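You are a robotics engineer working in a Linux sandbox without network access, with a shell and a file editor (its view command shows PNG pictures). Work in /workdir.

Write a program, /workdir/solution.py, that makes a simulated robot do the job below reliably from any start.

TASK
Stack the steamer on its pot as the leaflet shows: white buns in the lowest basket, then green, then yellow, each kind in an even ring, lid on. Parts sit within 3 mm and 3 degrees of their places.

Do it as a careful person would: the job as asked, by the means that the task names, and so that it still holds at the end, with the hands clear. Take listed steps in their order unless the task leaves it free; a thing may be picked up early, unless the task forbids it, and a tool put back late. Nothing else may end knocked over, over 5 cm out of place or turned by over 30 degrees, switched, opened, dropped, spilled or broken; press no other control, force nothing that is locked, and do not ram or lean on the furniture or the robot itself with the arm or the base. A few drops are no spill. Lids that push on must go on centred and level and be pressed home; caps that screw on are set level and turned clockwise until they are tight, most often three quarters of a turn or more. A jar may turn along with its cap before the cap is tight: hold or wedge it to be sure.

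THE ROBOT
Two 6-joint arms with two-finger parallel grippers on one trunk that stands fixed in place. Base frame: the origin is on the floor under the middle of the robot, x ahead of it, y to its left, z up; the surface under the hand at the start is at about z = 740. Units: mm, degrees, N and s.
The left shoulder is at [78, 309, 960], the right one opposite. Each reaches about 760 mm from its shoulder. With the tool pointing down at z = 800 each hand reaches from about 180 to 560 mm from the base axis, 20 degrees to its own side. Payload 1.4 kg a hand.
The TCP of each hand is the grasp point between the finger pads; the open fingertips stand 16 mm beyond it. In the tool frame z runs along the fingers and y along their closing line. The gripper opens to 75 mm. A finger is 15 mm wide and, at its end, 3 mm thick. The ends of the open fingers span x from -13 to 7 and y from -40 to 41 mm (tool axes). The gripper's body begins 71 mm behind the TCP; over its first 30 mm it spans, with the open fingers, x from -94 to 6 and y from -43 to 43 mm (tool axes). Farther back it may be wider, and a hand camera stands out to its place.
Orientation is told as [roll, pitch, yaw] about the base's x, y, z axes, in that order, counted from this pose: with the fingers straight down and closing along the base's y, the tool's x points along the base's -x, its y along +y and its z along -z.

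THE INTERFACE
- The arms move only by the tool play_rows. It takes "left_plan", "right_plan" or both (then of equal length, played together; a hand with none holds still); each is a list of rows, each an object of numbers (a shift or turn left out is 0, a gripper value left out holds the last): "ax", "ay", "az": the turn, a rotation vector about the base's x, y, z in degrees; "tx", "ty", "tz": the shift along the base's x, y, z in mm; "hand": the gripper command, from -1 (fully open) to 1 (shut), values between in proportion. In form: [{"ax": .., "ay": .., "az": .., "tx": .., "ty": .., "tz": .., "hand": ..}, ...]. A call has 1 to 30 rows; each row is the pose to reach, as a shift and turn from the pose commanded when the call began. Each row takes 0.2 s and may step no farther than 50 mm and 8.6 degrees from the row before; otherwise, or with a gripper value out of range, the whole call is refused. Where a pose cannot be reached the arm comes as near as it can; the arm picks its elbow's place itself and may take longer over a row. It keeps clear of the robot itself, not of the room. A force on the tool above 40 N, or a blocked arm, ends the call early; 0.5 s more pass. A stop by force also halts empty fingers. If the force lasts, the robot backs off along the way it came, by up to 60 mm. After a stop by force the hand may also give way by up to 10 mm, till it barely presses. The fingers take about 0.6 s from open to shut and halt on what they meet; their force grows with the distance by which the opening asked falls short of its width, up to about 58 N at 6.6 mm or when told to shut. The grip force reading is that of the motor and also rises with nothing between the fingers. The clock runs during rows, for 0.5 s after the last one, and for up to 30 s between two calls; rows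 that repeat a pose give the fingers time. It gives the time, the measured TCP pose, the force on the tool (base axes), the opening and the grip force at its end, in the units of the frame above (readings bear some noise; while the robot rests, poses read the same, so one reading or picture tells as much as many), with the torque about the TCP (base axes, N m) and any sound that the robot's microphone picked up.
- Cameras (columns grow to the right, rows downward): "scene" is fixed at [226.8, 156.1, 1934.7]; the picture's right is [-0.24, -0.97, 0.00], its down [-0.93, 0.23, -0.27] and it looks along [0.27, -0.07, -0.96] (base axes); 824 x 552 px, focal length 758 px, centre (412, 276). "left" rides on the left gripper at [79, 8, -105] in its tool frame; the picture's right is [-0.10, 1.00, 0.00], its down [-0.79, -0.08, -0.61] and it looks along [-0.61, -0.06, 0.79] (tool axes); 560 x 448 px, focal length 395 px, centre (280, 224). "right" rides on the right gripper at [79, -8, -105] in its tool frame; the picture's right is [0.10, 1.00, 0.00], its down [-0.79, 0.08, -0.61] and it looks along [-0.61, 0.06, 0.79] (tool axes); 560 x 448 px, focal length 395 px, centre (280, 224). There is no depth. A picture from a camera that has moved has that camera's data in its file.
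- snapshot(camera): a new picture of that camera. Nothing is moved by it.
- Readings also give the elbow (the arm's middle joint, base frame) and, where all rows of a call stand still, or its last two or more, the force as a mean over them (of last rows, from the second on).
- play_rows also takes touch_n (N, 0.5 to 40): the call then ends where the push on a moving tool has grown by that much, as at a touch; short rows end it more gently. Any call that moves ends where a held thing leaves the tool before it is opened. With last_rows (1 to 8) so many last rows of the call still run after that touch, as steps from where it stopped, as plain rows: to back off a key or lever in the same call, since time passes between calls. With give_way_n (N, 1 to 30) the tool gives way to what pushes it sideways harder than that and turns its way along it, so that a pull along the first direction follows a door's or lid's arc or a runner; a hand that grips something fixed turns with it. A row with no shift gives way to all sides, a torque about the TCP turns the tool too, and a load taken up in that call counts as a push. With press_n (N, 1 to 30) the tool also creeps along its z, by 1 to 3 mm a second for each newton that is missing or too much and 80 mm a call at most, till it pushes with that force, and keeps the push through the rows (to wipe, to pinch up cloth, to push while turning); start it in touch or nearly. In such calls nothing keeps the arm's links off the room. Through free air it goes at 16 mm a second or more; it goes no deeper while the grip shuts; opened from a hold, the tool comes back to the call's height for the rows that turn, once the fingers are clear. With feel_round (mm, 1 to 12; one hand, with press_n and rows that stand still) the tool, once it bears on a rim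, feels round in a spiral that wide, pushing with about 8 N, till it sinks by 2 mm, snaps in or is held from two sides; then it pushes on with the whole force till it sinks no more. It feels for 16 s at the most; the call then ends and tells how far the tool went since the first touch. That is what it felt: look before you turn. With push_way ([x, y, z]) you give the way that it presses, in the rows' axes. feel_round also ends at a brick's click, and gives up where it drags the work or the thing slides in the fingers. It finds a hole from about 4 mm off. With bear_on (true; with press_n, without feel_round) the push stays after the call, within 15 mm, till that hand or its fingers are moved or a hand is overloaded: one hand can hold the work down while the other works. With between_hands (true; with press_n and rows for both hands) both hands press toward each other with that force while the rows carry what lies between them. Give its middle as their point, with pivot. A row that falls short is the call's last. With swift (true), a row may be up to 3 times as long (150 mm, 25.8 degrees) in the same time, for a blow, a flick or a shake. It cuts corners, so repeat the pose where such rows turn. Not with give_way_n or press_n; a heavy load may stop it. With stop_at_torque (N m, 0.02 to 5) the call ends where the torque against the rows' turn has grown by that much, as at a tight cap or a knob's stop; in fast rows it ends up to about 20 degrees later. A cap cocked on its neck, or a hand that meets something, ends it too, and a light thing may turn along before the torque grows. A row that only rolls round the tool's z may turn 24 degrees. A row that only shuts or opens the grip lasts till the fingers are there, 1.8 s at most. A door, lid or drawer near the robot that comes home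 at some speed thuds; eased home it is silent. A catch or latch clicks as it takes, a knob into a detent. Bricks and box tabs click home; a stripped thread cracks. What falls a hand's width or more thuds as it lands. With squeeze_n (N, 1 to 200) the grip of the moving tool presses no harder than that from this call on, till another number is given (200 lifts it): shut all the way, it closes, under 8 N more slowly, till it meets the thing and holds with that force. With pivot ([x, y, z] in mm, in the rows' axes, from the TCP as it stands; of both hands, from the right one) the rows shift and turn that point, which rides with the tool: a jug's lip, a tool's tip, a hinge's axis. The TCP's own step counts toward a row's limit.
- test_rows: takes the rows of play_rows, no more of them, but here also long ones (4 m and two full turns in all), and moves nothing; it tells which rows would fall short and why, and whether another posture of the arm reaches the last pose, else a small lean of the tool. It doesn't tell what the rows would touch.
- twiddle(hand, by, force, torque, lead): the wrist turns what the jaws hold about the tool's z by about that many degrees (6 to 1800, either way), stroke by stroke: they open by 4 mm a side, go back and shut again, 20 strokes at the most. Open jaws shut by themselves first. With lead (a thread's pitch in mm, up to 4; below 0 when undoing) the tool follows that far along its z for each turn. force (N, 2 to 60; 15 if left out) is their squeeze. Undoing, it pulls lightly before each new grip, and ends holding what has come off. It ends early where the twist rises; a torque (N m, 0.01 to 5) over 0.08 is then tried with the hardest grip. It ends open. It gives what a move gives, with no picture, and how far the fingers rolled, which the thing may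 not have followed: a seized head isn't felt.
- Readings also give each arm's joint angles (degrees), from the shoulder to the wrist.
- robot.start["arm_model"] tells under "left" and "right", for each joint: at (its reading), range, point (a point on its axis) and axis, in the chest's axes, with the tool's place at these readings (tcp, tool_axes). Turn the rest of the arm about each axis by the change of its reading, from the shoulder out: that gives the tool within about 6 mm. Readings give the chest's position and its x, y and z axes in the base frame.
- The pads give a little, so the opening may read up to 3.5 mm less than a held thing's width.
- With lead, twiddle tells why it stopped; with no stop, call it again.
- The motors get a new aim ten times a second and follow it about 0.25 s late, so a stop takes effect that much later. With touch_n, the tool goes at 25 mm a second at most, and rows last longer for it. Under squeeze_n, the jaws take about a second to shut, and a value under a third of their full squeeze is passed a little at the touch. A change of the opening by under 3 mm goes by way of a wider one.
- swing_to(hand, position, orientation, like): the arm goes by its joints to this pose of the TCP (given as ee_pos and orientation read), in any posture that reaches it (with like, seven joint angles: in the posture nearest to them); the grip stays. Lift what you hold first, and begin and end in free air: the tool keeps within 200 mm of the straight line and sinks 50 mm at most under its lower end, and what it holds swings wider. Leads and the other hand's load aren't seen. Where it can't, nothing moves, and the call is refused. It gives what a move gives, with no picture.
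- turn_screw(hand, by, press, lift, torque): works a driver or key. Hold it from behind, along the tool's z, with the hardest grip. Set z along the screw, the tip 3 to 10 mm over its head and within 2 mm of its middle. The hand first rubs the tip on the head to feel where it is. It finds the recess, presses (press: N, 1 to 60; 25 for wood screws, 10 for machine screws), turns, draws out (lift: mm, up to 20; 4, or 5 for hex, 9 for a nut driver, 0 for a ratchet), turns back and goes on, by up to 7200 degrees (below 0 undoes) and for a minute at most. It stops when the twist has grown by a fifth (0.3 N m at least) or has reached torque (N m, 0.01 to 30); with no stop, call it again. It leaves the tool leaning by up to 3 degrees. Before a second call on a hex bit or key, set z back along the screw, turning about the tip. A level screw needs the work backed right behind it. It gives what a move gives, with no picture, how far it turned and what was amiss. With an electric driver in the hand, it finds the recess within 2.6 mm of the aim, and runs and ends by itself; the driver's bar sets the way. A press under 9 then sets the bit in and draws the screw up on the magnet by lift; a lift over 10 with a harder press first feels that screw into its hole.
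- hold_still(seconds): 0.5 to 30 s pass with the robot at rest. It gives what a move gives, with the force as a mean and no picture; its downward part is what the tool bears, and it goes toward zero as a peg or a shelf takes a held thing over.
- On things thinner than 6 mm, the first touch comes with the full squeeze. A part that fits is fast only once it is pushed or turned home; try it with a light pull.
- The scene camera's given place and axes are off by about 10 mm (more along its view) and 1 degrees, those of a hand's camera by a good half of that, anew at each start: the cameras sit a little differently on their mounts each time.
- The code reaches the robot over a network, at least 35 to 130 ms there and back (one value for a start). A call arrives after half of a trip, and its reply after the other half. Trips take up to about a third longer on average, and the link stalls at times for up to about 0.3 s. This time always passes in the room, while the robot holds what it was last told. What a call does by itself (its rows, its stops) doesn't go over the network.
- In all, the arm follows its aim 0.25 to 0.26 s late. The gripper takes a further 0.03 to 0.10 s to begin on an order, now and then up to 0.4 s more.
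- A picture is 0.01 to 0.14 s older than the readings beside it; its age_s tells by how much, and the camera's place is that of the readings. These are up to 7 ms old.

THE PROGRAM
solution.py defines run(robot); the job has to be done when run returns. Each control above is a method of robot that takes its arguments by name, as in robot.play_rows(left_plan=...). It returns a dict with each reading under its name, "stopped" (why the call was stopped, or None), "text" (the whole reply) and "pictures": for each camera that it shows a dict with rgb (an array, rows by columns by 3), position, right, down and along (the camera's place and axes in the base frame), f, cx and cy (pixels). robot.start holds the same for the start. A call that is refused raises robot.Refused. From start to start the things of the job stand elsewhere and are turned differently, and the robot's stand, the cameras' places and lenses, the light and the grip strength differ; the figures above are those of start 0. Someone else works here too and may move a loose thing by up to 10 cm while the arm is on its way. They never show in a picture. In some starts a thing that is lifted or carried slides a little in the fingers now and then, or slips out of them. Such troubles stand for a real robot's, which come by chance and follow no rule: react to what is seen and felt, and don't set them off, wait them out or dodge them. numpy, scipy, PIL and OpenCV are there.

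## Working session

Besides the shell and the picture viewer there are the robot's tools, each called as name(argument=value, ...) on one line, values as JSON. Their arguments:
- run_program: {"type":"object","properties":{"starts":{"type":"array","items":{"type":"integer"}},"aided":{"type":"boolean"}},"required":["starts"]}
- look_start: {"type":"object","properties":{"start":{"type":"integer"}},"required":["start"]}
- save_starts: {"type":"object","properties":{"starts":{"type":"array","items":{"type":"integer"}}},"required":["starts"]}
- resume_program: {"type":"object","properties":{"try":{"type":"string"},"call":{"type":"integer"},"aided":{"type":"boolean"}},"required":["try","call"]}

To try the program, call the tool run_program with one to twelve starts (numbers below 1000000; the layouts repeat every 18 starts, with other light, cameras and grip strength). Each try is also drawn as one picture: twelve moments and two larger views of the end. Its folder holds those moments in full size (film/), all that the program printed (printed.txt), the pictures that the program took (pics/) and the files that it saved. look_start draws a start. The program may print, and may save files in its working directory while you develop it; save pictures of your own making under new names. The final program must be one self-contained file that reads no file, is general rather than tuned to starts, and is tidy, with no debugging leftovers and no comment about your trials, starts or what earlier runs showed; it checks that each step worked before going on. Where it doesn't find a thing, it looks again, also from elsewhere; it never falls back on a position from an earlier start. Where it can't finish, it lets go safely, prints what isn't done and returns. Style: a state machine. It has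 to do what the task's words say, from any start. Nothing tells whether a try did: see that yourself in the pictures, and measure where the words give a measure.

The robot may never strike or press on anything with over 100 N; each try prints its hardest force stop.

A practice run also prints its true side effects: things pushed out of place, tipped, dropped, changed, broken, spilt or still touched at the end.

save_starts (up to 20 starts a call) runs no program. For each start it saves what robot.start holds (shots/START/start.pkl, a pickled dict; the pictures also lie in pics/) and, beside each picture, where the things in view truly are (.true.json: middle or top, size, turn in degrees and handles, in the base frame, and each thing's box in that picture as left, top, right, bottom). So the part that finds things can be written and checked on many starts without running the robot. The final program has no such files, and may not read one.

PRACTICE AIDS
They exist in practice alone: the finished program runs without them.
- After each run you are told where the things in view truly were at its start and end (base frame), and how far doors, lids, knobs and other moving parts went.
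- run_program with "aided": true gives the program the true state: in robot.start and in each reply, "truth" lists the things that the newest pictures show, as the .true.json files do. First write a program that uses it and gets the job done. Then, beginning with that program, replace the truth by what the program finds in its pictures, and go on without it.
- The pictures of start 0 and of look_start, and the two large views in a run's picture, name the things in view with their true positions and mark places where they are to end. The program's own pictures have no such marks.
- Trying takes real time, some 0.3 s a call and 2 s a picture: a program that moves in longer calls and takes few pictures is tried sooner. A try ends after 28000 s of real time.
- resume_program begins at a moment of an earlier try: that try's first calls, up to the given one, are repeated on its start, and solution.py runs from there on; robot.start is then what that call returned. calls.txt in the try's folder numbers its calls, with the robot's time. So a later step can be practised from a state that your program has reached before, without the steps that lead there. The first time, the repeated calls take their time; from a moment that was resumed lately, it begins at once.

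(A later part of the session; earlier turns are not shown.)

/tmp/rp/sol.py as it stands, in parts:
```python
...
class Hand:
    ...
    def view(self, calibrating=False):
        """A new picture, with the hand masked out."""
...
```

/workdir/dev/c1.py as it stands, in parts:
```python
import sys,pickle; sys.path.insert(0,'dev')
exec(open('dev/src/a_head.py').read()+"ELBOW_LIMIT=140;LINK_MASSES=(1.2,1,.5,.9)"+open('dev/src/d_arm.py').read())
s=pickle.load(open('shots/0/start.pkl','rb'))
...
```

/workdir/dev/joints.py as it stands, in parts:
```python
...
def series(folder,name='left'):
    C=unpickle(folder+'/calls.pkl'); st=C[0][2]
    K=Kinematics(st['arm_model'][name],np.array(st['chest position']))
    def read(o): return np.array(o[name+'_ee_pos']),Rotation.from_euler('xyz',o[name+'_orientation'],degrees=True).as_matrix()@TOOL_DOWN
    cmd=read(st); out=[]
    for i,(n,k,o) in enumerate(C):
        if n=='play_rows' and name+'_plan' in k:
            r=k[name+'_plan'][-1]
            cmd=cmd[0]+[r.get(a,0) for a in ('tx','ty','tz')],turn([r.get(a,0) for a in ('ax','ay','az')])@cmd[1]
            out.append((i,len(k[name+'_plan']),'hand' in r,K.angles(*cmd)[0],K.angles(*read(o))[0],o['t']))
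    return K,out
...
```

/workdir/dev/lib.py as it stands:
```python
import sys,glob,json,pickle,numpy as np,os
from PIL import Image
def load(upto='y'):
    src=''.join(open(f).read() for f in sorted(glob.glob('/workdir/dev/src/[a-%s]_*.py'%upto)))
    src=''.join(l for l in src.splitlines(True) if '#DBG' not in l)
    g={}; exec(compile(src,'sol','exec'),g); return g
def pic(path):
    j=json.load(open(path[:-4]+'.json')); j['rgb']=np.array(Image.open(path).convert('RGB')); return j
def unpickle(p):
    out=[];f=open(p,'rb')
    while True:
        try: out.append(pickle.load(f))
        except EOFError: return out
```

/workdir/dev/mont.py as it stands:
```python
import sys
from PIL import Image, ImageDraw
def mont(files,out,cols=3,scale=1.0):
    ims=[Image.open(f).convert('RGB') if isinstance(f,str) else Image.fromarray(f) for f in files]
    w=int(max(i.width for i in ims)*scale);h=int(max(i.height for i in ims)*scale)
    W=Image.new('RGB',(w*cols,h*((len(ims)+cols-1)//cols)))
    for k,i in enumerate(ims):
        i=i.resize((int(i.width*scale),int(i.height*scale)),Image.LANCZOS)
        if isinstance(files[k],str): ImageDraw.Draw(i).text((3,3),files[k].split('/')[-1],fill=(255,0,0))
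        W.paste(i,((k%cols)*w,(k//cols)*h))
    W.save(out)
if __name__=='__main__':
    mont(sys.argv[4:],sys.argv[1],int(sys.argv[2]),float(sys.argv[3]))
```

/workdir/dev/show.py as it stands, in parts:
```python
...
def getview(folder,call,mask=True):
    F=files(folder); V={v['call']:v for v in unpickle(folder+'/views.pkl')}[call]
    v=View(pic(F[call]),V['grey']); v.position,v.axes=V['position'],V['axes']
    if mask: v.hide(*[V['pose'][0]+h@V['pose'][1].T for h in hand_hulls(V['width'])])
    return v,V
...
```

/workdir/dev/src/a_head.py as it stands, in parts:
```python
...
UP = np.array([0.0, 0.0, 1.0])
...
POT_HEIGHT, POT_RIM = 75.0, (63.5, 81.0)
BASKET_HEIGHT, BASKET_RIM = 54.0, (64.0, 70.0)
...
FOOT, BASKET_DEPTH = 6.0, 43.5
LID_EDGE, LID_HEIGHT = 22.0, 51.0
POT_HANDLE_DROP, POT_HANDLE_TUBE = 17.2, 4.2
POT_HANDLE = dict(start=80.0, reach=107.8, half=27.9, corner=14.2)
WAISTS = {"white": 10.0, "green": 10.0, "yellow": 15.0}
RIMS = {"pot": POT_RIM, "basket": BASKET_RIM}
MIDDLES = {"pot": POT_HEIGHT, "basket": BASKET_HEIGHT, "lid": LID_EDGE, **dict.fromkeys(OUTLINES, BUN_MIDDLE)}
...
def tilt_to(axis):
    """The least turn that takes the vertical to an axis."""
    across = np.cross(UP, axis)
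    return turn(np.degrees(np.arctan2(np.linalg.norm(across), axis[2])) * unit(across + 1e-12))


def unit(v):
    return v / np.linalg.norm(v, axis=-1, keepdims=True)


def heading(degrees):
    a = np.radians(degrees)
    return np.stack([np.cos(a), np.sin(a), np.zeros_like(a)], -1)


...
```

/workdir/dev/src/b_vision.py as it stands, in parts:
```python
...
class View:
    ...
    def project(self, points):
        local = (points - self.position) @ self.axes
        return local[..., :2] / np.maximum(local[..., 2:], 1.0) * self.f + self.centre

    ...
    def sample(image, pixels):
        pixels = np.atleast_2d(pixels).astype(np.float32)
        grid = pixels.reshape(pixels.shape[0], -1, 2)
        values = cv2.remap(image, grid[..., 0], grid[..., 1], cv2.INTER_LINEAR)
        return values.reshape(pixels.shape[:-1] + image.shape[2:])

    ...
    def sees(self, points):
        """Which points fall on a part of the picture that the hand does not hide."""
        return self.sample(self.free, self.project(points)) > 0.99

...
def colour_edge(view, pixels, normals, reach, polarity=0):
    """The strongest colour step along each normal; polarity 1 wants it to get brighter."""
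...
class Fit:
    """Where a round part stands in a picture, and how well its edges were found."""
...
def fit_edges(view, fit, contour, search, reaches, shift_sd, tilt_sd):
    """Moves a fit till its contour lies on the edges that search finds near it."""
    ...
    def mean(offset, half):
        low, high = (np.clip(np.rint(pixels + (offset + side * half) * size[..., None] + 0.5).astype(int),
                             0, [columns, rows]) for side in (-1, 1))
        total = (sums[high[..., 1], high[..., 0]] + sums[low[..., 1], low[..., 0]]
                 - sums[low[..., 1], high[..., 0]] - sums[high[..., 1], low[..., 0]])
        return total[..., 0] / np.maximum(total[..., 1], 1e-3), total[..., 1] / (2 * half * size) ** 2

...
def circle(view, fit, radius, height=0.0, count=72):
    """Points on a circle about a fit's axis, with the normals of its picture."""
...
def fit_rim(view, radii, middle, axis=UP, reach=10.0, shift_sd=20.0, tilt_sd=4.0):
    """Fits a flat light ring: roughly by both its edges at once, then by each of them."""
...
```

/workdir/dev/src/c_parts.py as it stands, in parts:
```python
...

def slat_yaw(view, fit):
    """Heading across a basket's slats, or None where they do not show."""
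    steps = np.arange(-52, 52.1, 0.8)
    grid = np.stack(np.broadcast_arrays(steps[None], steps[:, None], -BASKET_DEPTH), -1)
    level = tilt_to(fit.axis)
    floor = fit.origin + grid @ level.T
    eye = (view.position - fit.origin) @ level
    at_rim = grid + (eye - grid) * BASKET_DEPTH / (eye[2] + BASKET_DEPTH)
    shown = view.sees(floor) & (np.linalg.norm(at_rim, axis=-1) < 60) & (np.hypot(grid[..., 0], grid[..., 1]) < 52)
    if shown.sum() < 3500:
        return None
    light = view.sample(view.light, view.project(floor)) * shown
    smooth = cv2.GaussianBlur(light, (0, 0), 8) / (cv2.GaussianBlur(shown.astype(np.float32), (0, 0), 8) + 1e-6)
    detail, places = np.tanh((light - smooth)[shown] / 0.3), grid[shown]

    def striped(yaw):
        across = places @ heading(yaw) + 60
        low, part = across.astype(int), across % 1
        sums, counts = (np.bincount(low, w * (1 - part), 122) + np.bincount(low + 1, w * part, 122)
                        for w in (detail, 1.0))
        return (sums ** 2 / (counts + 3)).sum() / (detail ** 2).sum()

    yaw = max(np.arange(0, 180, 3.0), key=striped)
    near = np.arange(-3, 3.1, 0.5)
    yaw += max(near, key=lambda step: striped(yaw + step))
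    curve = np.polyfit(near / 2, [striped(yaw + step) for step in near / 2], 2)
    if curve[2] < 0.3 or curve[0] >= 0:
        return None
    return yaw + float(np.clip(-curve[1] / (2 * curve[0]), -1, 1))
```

View /tmp/m.png

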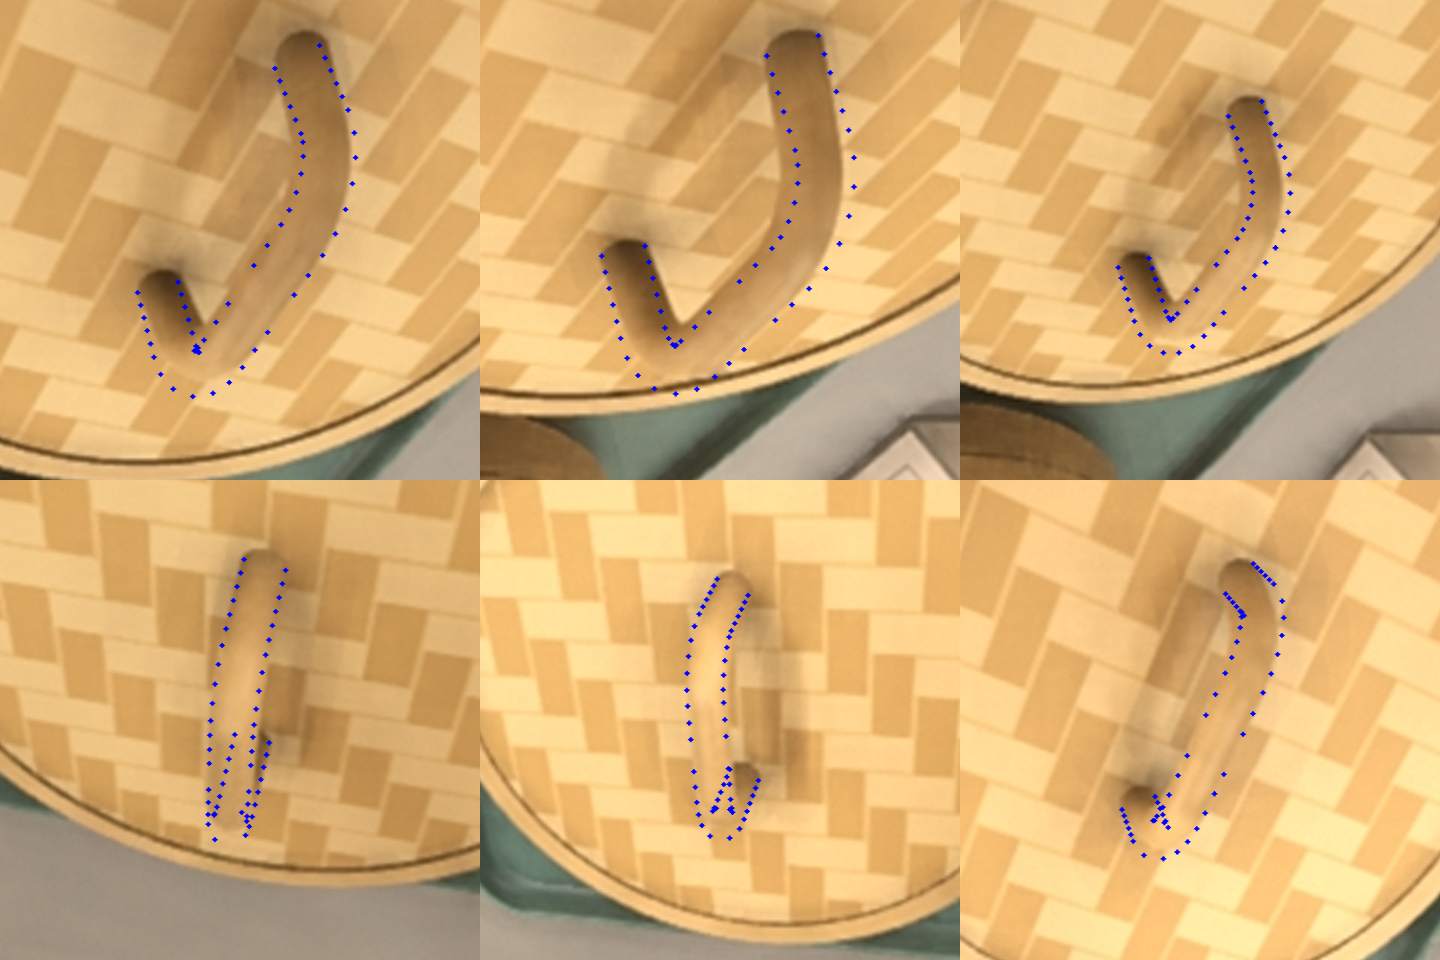

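```bash
cd /workdir; python3 - <<'E'
import sys; sys.path.insert(0,'/workdir/dev')
from lib import *
C=unpickle('runs/008_start11/calls.pkl'); t=C[269][2]['text']; print(t[t.find('chest axes'):]); print(C[0][2]['arm_model']['left']['range'],C[0][2]['arm_model']['left']['at'], C[0][2]['arm_model']['left']['point'])
print([ (i,c[2].get('sound')) for i,c in enumerate(C) if c[2].get('sound')], C[56][2].keys())
E
```

```text
chest axes: [[1.0, 0.0, 0.0], [0.0, 1.0, 0.0], [0.0, 0.0, 1.0]]
[[-148.0, 173.0], [-88.0, 118.0], [0.0, 0.0], [2.0, 175.0], [-88.0, 88.0], [2.0, 178.0], [-118.0, 118.0]] [25.4, 6.23, 0.0, 92.47, 81.37, 90.04, 25.4] [[60.0, 300.0, -40.9], [78.1, 291.4, 0.0], [78.1, 291.4, 0.0], [104.0, 279.1, 262.4], [330.9, 171.3, 284.7], [366.5, 154.4, 210.6], [330.8, 171.4, 175.4]]
[] dict_keys(['stopped', 'text', 't', 'left_ee_pos', 'left_orientation', 'left_wrist_force', 'left_moment', 'left_gripper_width', 'left_gripper_force', 'left_joint angles', 'left_elbow', 'right_ee_pos', 'right_orientation', 'right_wrist_force', 'right_moment', 'right_gripper_width', 'right_gripper_force', 'right_joint angles', 'right_elbow', "left joints allow a turn about the tool's z of", 'chest position', 'chest axes', 'truth', 'pictures'])
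```

View /workdir/runs/008_start11/film.png

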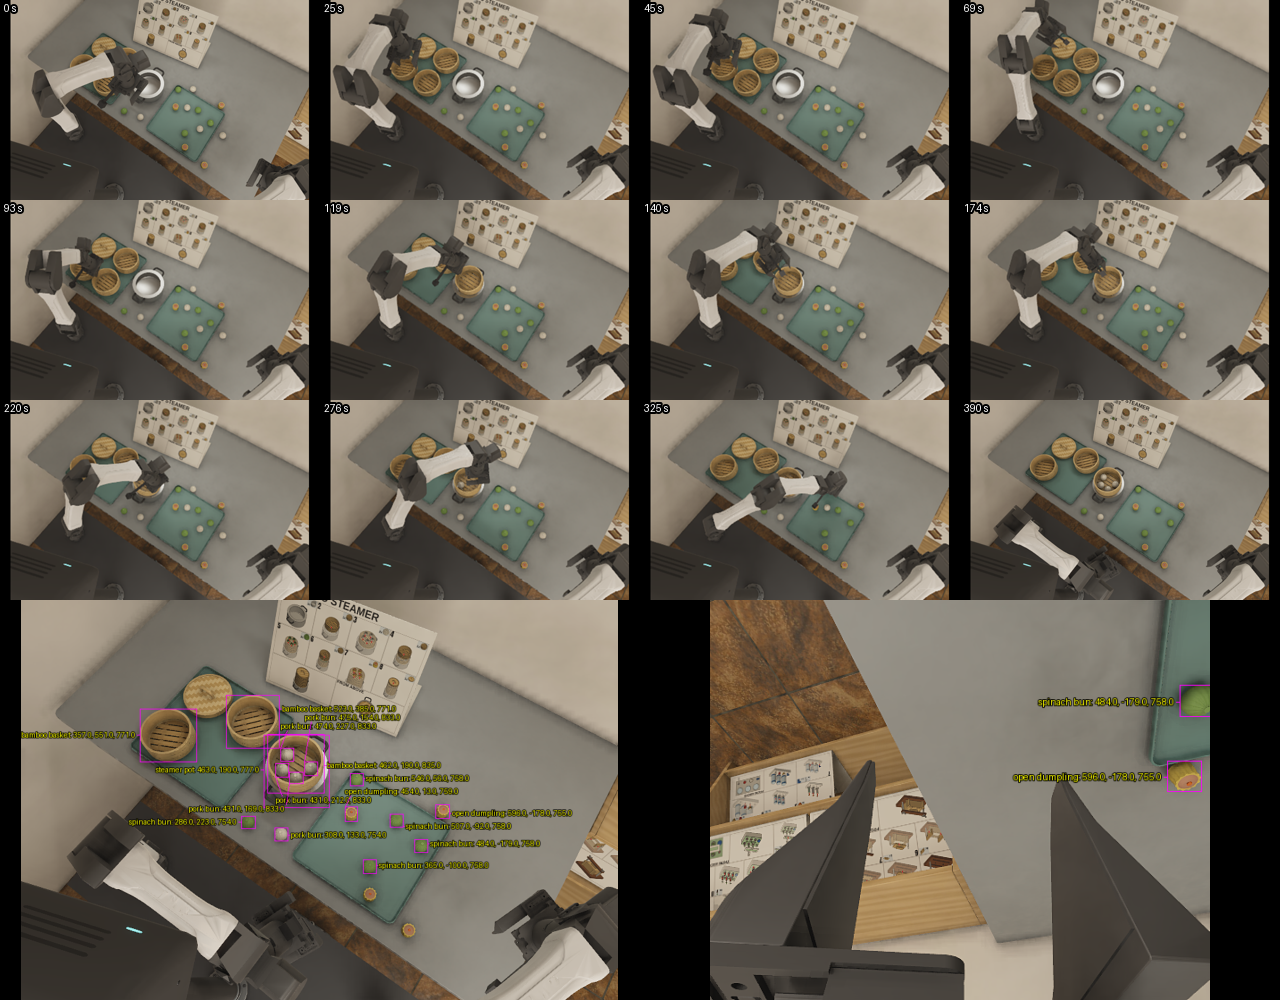

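```bash
cd /workdir; python3 - <<'E'
import sys; sys.path.insert(0,'/workdir/dev')
from lib import *
C=unpickle('runs/008_start11/calls.pkl'); t=C[269][2]['text']; print(t[330:]); print(len(C[269][1]['left_plan']))
E
python3 - <<'E'
import sys; sys.path.insert(0,'/workdir/dev')
from show import *
for v in unpickle('/workdir/runs/008_start11/views.pkl'):
    for t in v['things']:
        if t[1][0]<150: print(v['call'],t[0],t[1].round()); break
E
```

```text
ed as far as the arm can: row 13 (row 13: the arm would meet the robot's body; short by 15.0 mm and 4.0 degrees)
right_ee_pos: [319.0, -403.8, 1000.7]
right_orientation: [0.0, -4.8, -21.9]
right_wrist_force: [0.5, 0.5, 0.6]
right_moment: [0.03, 0.0, 0.03]
right_gripper_width: 75.0
right_gripper_force: 0.2
right_joint angles: [-21.8, 6.9, 0.0, 92.0, 76.4, 90.0, 0.1]
right_elbow: [106.3, -317.8, 1223.9]
left joints allow a turn about the tool's z of: [70.0, 0.0]
chest position: [-0.2, 0.1, 959.9]
chest axes: [[1.0, 0.0, 0.0], [0.0, 1.0, 0.0], [0.0, 0.0, 1.0]]
20
218 white [ 91. -50. 753.]
221 white [ 91. -51. 753.]
233 white [ 91. -50. 753.]
247 white [ 92. -50. 753.]
250 white [ 92. -50. 753.]
258 white [ 91. -50. 753.]
267 white [ 91. -50. 753.]
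```

```bash
cd /workdir; python3 - <<'E'
import sys; sys.path.insert(0,'/workdir/dev')
from lib import *
C=unpickle('runs/008_start11/calls.pkl'); t=C[269][2]['text']; print(repr(t[280:460])); print(repr(C[56][2]['text'][:500]))
def sub(name,a,b,n=1):
    p='/workdir/dev/src/'+name; s=open(p).read(); assert s.count(a)>=1,(name,a); open(p,'w').write(s.replace(a,b) if n==0 else s.replace(a,b,n))
sub('a_head.py','''LID_EDGE, LID_HEIGHT = 22.0, 51.0
''','''LID_EDGE, LID_BAR, LID_HEIGHT = 24.0, 47.0, 51.0
WEAVE_DEPTH, WEAVE_PERIOD, WEAVE_ANGLE = 2.0, 25.75, 45.0
''')
sub('a_head.py','''RIMS = {"pot": POT_RIM, "basket": BASKET_RIM}''','''RIMS = {"pot": POT_RIM, "basket": BASKET_RIM, "lid": BASKET_RIM}''')
p='/workdir/dev/src/c_parts.py'; s=open(p).read()
s=s[:s.index('def slat_yaw')]+'''def pattern(view, fit, depth, channel, shows):
    """Places on a disc that lies some depth under a rim, and the fine detail of a colour channel there.

    shows picks places, given a function that tells how far from the axis their sight lines pass a height.
    """
    steps = np.arange(-56, 56.1, 0.8)
    grid = np.stack(np.broadcast_arrays(steps[None], steps[:, None], -depth), -1)
    level = tilt_to(fit.axis)
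    points, eye = fit.origin + grid @ level.T, (view.position - fit.origin) @ level

    def passing(height):
        return np.linalg.norm((grid + (eye - grid) * (height + depth) / (eye[2] + depth))[..., :2], axis=-1)

    shown = view.sees(points) & shows(passing)
    values = view.sample(view.colours, view.project(points))[..., channel] * shown
    smooth, weight = (cv2.GaussianBlur(image.astype(np.float32), (0, 0), 10) for image in (values, shown))
    return grid[shown], (values - smooth / (weight + 1e-6))[shown]


def across_stripes(places, detail):
    """The heading across parallel stripes, and the share of the detail that they make up."""
    def striped(yaw):
        across = places @ heading(yaw) + 60
        low, part = across.astype(int), across % 1
        sums, counts = (np.bincount(low, w * (1 - part), 122) + np.bincount(low + 1, w * part, 122)
                        for w in (detail, 1.0))
        return (sums ** 2 / (counts + 3)).sum() / (detail ** 2).sum()

    yaw = max(np.arange(0, 180, 3.0), key=striped)
    near = np.arange(-3, 3.1, 0.5)
    yaw += max(near, key=lambda step: striped(yaw + step))
    curve = np.polyfit(near / 2, [striped(yaw + step) for step in near / 2], 2)
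    return yaw + float(np.clip(-curve[1] / (2 * min(curve[0], -1e-9)), -1, 1)), curve[2]


def slat_yaw(view, fit):
    """Heading across a basket's slats, or None where they do not show."""
    places, detail = pattern(view, fit, BASKET_DEPTH, 0,
                             lambda passing: (passing(-BASKET_DEPTH) < 52) & (passing(0) < 60))
    if len(places) < 3500:
        return None
    yaw, share = across_stripes(places, np.tanh(detail / 0.3))
    return yaw if share > 0.3 else None


def weave_yaw(view, fit):
    """Heading across the lid's handle, from the diagonals of its weave, or None where there is no weave."""
    places, detail = pattern(view, fit, WEAVE_DEPTH, 2, lambda passing: (passing(-WEAVE_DEPTH) < 56) & (
        np.min([passing(height) for height in (0, 12, 26)], axis=0) > 26))
    if len(places) < 2000:
        return None
    yaw, share = across_stripes(places, detail)
    wave = abs(np.mean(detail * np.exp(2j * np.pi * (places @ heading(yaw)) / WEAVE_PERIOD))) / detail.std()
    return yaw - WEAVE_ANGLE if share > 0.3 and wave > 0.36 else None


def fit_held(view, kind, middle, axis):
    """Fits the rim and the wall's lower edge of a basket or lid that is near the camera and partly out of view."""
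    count = 120
    rings = [(BASKET_RIM[0], 0), (BASKET_RIM[1], 0), (BASKET_RIM[1], FOOT - MIDDLES[kind])]

    def contour(fit):
        return [np.concatenate(parts) for parts in zip(*(circle(view, fit, *ring, count) for ring in rings))]

    points, ring = contour(Fit(middle, axis))[0], np.repeat(np.arange(3), count)
    radial = np.cross(np.cross(axis, points - middle), axis)
    facing = (unit(radial) * unit(view.position - points)).sum(1) > 0.05
    used = ((ring < 2) | facing) & ((points - view.position) @ view.axes[:, 2] > 20)
    polarity = np.where(ring == 0, 1, -1 * ((ring == 1) & facing))[used]
    return fit_edges(view, Fit(middle, axis), lambda fit: [part[used] for part in contour(fit)],
                     lambda pixels, normals, reach: colour_edge(view, pixels, normals, reach, polarity),
                     (14, 10, 6, 4, 3, 2.5), (2.0, 0.7, 2.0), 2.0)
'''
open(p,'w').write(s)
E
cat > /tmp/a.py <<'E'
import sys; sys.path.insert(0,'/workdir/dev')
from show import *
for c in (4,6,30,32,34,36,38,40,42,45):
    v,V=getview('runs/008_start11',c)
    for m in [np.array([538,545,768.])]+[t[1] for t in V['things'] if t[0]=='basket']:
        f=fit_rim(v,BASKET_RIM,m,UP,14.)
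        if f.seen>.25: print(c,f.origin.round(1),round(f.support,2),round(f.seen,2),weave_yaw(v,f),slat_yaw(v,f))
E
python3 /tmp/a.py
```

```text
"5, 216.5, 1216.5]\nleft hand out of reach, approached as far as the arm can: row 13 (row 13: the arm would meet the robot's body; short by 15.0 mm and 4.0 degrees)\nright_ee_pos: [31"
't: 100.2\nleft_ee_pos: [467.9, 251.5, 854.8]\nleft_orientation: [1.7, -21.8, -1.2]\nleft_wrist_force: [2.0, 0.6, 8.5]\nleft_moment: [-0.05, -0.21, -0.03]\nleft_gripper_width: 6.4\nleft_gripper_force: 47.2\nleft_joint angles: [7.8, 25.5, 0.0, 102.7, 30.3, 94.2, 6.2]\nleft_elbow: [193.8, 282.6, 1197.4]\nright_ee_pos: [318.1, -403.6, 1001.2]\nright_orientation: [0.0, -4.8, -21.9]\nright_wrist_force: [-1.4, -0.2, -0.3]\nright_moment: [-0.03, 0.04, 0.03]\nright_gripper_width: 75.0\nright_gripper_force: 0.1\nright_j'
4 [540.1 541.2 761. ] 0.28 0.94 -5.360669337913656 None
6 [526.6 549.2 764.4] 0.83 1.0 -2.455118622376247 42.74148404968059
6 [520.4 382.8 791.7] 1.0 0.75 None 47.5666229445635
30 [535.9 547.4 768.3] 0.99 0.73 -1.0974364003270694 None
30 [532.9 380.9 796.3] 0.93 0.49 None None
32 [538.3 545.8 769.7] 0.97 0.69 -1.618858855668897 43.751452596620354
32 [536.1 376.3 797.9] 0.98 0.42 None None
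34 [537.7 546.9 768.5] 0.96 0.71 -1.3357773214517152 None
34 [534.2 379.9 798. ] 0.84 0.53 -24.86388159997004 None
36 [537.9 545.8 768.1] 0.88 1.0 -1.1962692634119492 None
36 [367.4 385.9 800.2] 0.98 0.34 116.74917041827186 None
36 [372.4 548.1 797.4] 1.0 0.31 None None
36 [534.5 378.9 797.6] 0.98 0.56 None None
38 [539.  544.8 768.3] 0.89 0.94 -1.494287830382767 43.8854772604618
38 [374.2 544.4 804.1] 0.68 0.34 None None
40 [538.4 545.6 768.6] 0.86 0.99 -1.4938638135395763 None
40 [367.9 388.5 800.8] 0.97 0.26 None None
40 [372.8 547.1 796. ] 0.85 0.28 None None
40 [534.5 379.2 797.8] 0.89 0.46 None None
42 [538.7 544.9 768.1] 0.89 0.82 -1.4032863894640784 43.91395868644607
42 [369.1 556.7 793.6] 0.82 0.28 None None
45 [545.8 549.6 765.9] 0.68 0.6 -3.5704702132537705 37.56216948117869
45 [370.2 383.3 797. ] 0.86 0.53 None -1.4353611389649434
45 [370.  549.1 800.3] 0.92 0.49 None 23.380660970235642
45 [536.3 379.4 797.5] 0.93 0.58 None None
```

```bash
cd /workdir; cat >> dev/lib.py <<'E'
def sub(name,a,b,n=1):
    p='/workdir/dev/src/'+name; s=open(p).read(); assert s.count(a)>=1,(name,a); assert n==0 or s.count(a)==1,('many',name,a); open(p,'w').write(s.replace(a,b))
E
python3 - <<'E'
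import sys; sys.path.insert(0,'/workdir/dev')
from lib import *
sub('c_parts.py','def pattern(view, fit, depth, channel, shows):','def pattern(view, fit, depth, shows):')
sub('c_parts.py','and the fine detail of a colour channel there','and the fine detail of their colours')
sub('c_parts.py','''    values = view.sample(view.colours, view.project(points))[..., channel] * shown
    smooth, weight = (cv2.GaussianBlur(image.astype(np.float32), (0, 0), 10) for image in (values, shown))
    return grid[shown], (values - smooth / (weight + 1e-6))[shown]''','''    values = view.sample(view.colours, view.project(points)) * shown[..., None]
    smooth, weight = (cv2.GaussianBlur(image.astype(np.float32), (0, 0), 10) for image in (values, shown))
    return grid[shown], (values - smooth / (weight[..., None] + 1e-6))[shown].T''')
sub('c_parts.py','''    places, detail = pattern(view, fit, BASKET_DEPTH, 0,
                             lambda passing: (passing(-BASKET_DEPTH) < 52) & (passing(0) < 60))''','''    places, (light, _, _) = pattern(view, fit, BASKET_DEPTH,
                                    lambda passing: (passing(-BASKET_DEPTH) < 52) & (passing(0) < 60))''')
sub('c_parts.py','np.tanh(detail / 0.3))\n    return yaw if','np.tanh(light / 0.3))\n    return yaw if')
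sub('c_parts.py','''    places, detail = pattern(view, fit, WEAVE_DEPTH, 2, lambda passing: (passing(-WEAVE_DEPTH) < 56) & (
        np.min([passing(height) for height in (0, 12, 26)], axis=0) > 26))
    if len(places) < 2000:
        return None
    yaw, share = across_stripes(places, detail)
    wave = abs(np.mean(detail * np.exp(2j * np.pi * (places @ heading(yaw)) / WEAVE_PERIOD))) / detail.std()''','''    places, (light, _, yellow) = pattern(view, fit, WEAVE_DEPTH, lambda passing: (passing(-WEAVE_DEPTH) < 56) & (
        np.min([passing(height) for height in (0, 12, 26)], axis=0) > 26))
    if len(places) < 2000 or light.std() > 0.13:
        return None
    yaw, share = across_stripes(places, yellow)
    wave = abs(np.mean(yellow * np.exp(2j * np.pi * (places @ heading(yaw)) / WEAVE_PERIOD))) / yellow.std()''')
E
python3 /tmp/a.py | awk '$NF!="None" || $(NF-1)!="None"'
```

```text
4 [540.1 541.2 761. ] 0.28 0.94 -5.360669337913656 None
6 [526.6 549.2 764.4] 0.83 1.0 -2.455118622376247 42.74148404968059
6 [520.4 382.8 791.7] 1.0 0.75 None 47.5666229445635
30 [535.9 547.4 768.3] 0.99 0.73 -1.0974364003270694 None
32 [538.3 545.8 769.7] 0.97 0.69 -1.618858855668897 43.751452596620354
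34 [537.7 546.9 768.5] 0.96 0.71 -1.3357773214517152 None
34 [534.2 379.9 798. ] 0.84 0.53 -24.86388159997004 None
36 [537.9 545.8 768.1] 0.88 1.0 -1.1962692634119492 None
38 [539.  544.8 768.3] 0.89 0.94 -1.494287830382767 43.8854772604618
40 [538.4 545.6 768.6] 0.86 0.99 -1.4938638135395763 None
42 [538.7 544.9 768.1] 0.89 0.82 -1.4032863894640784 43.91395868644607
45 [545.8 549.6 765.9] 0.68 0.6 -3.5704702132537705 37.56216948117869
45 [370.2 383.3 797. ] 0.86 0.53 None -1.4353611389649434
45 [370.  549.1 800.3] 0.92 0.49 None 23.380660970235642
```

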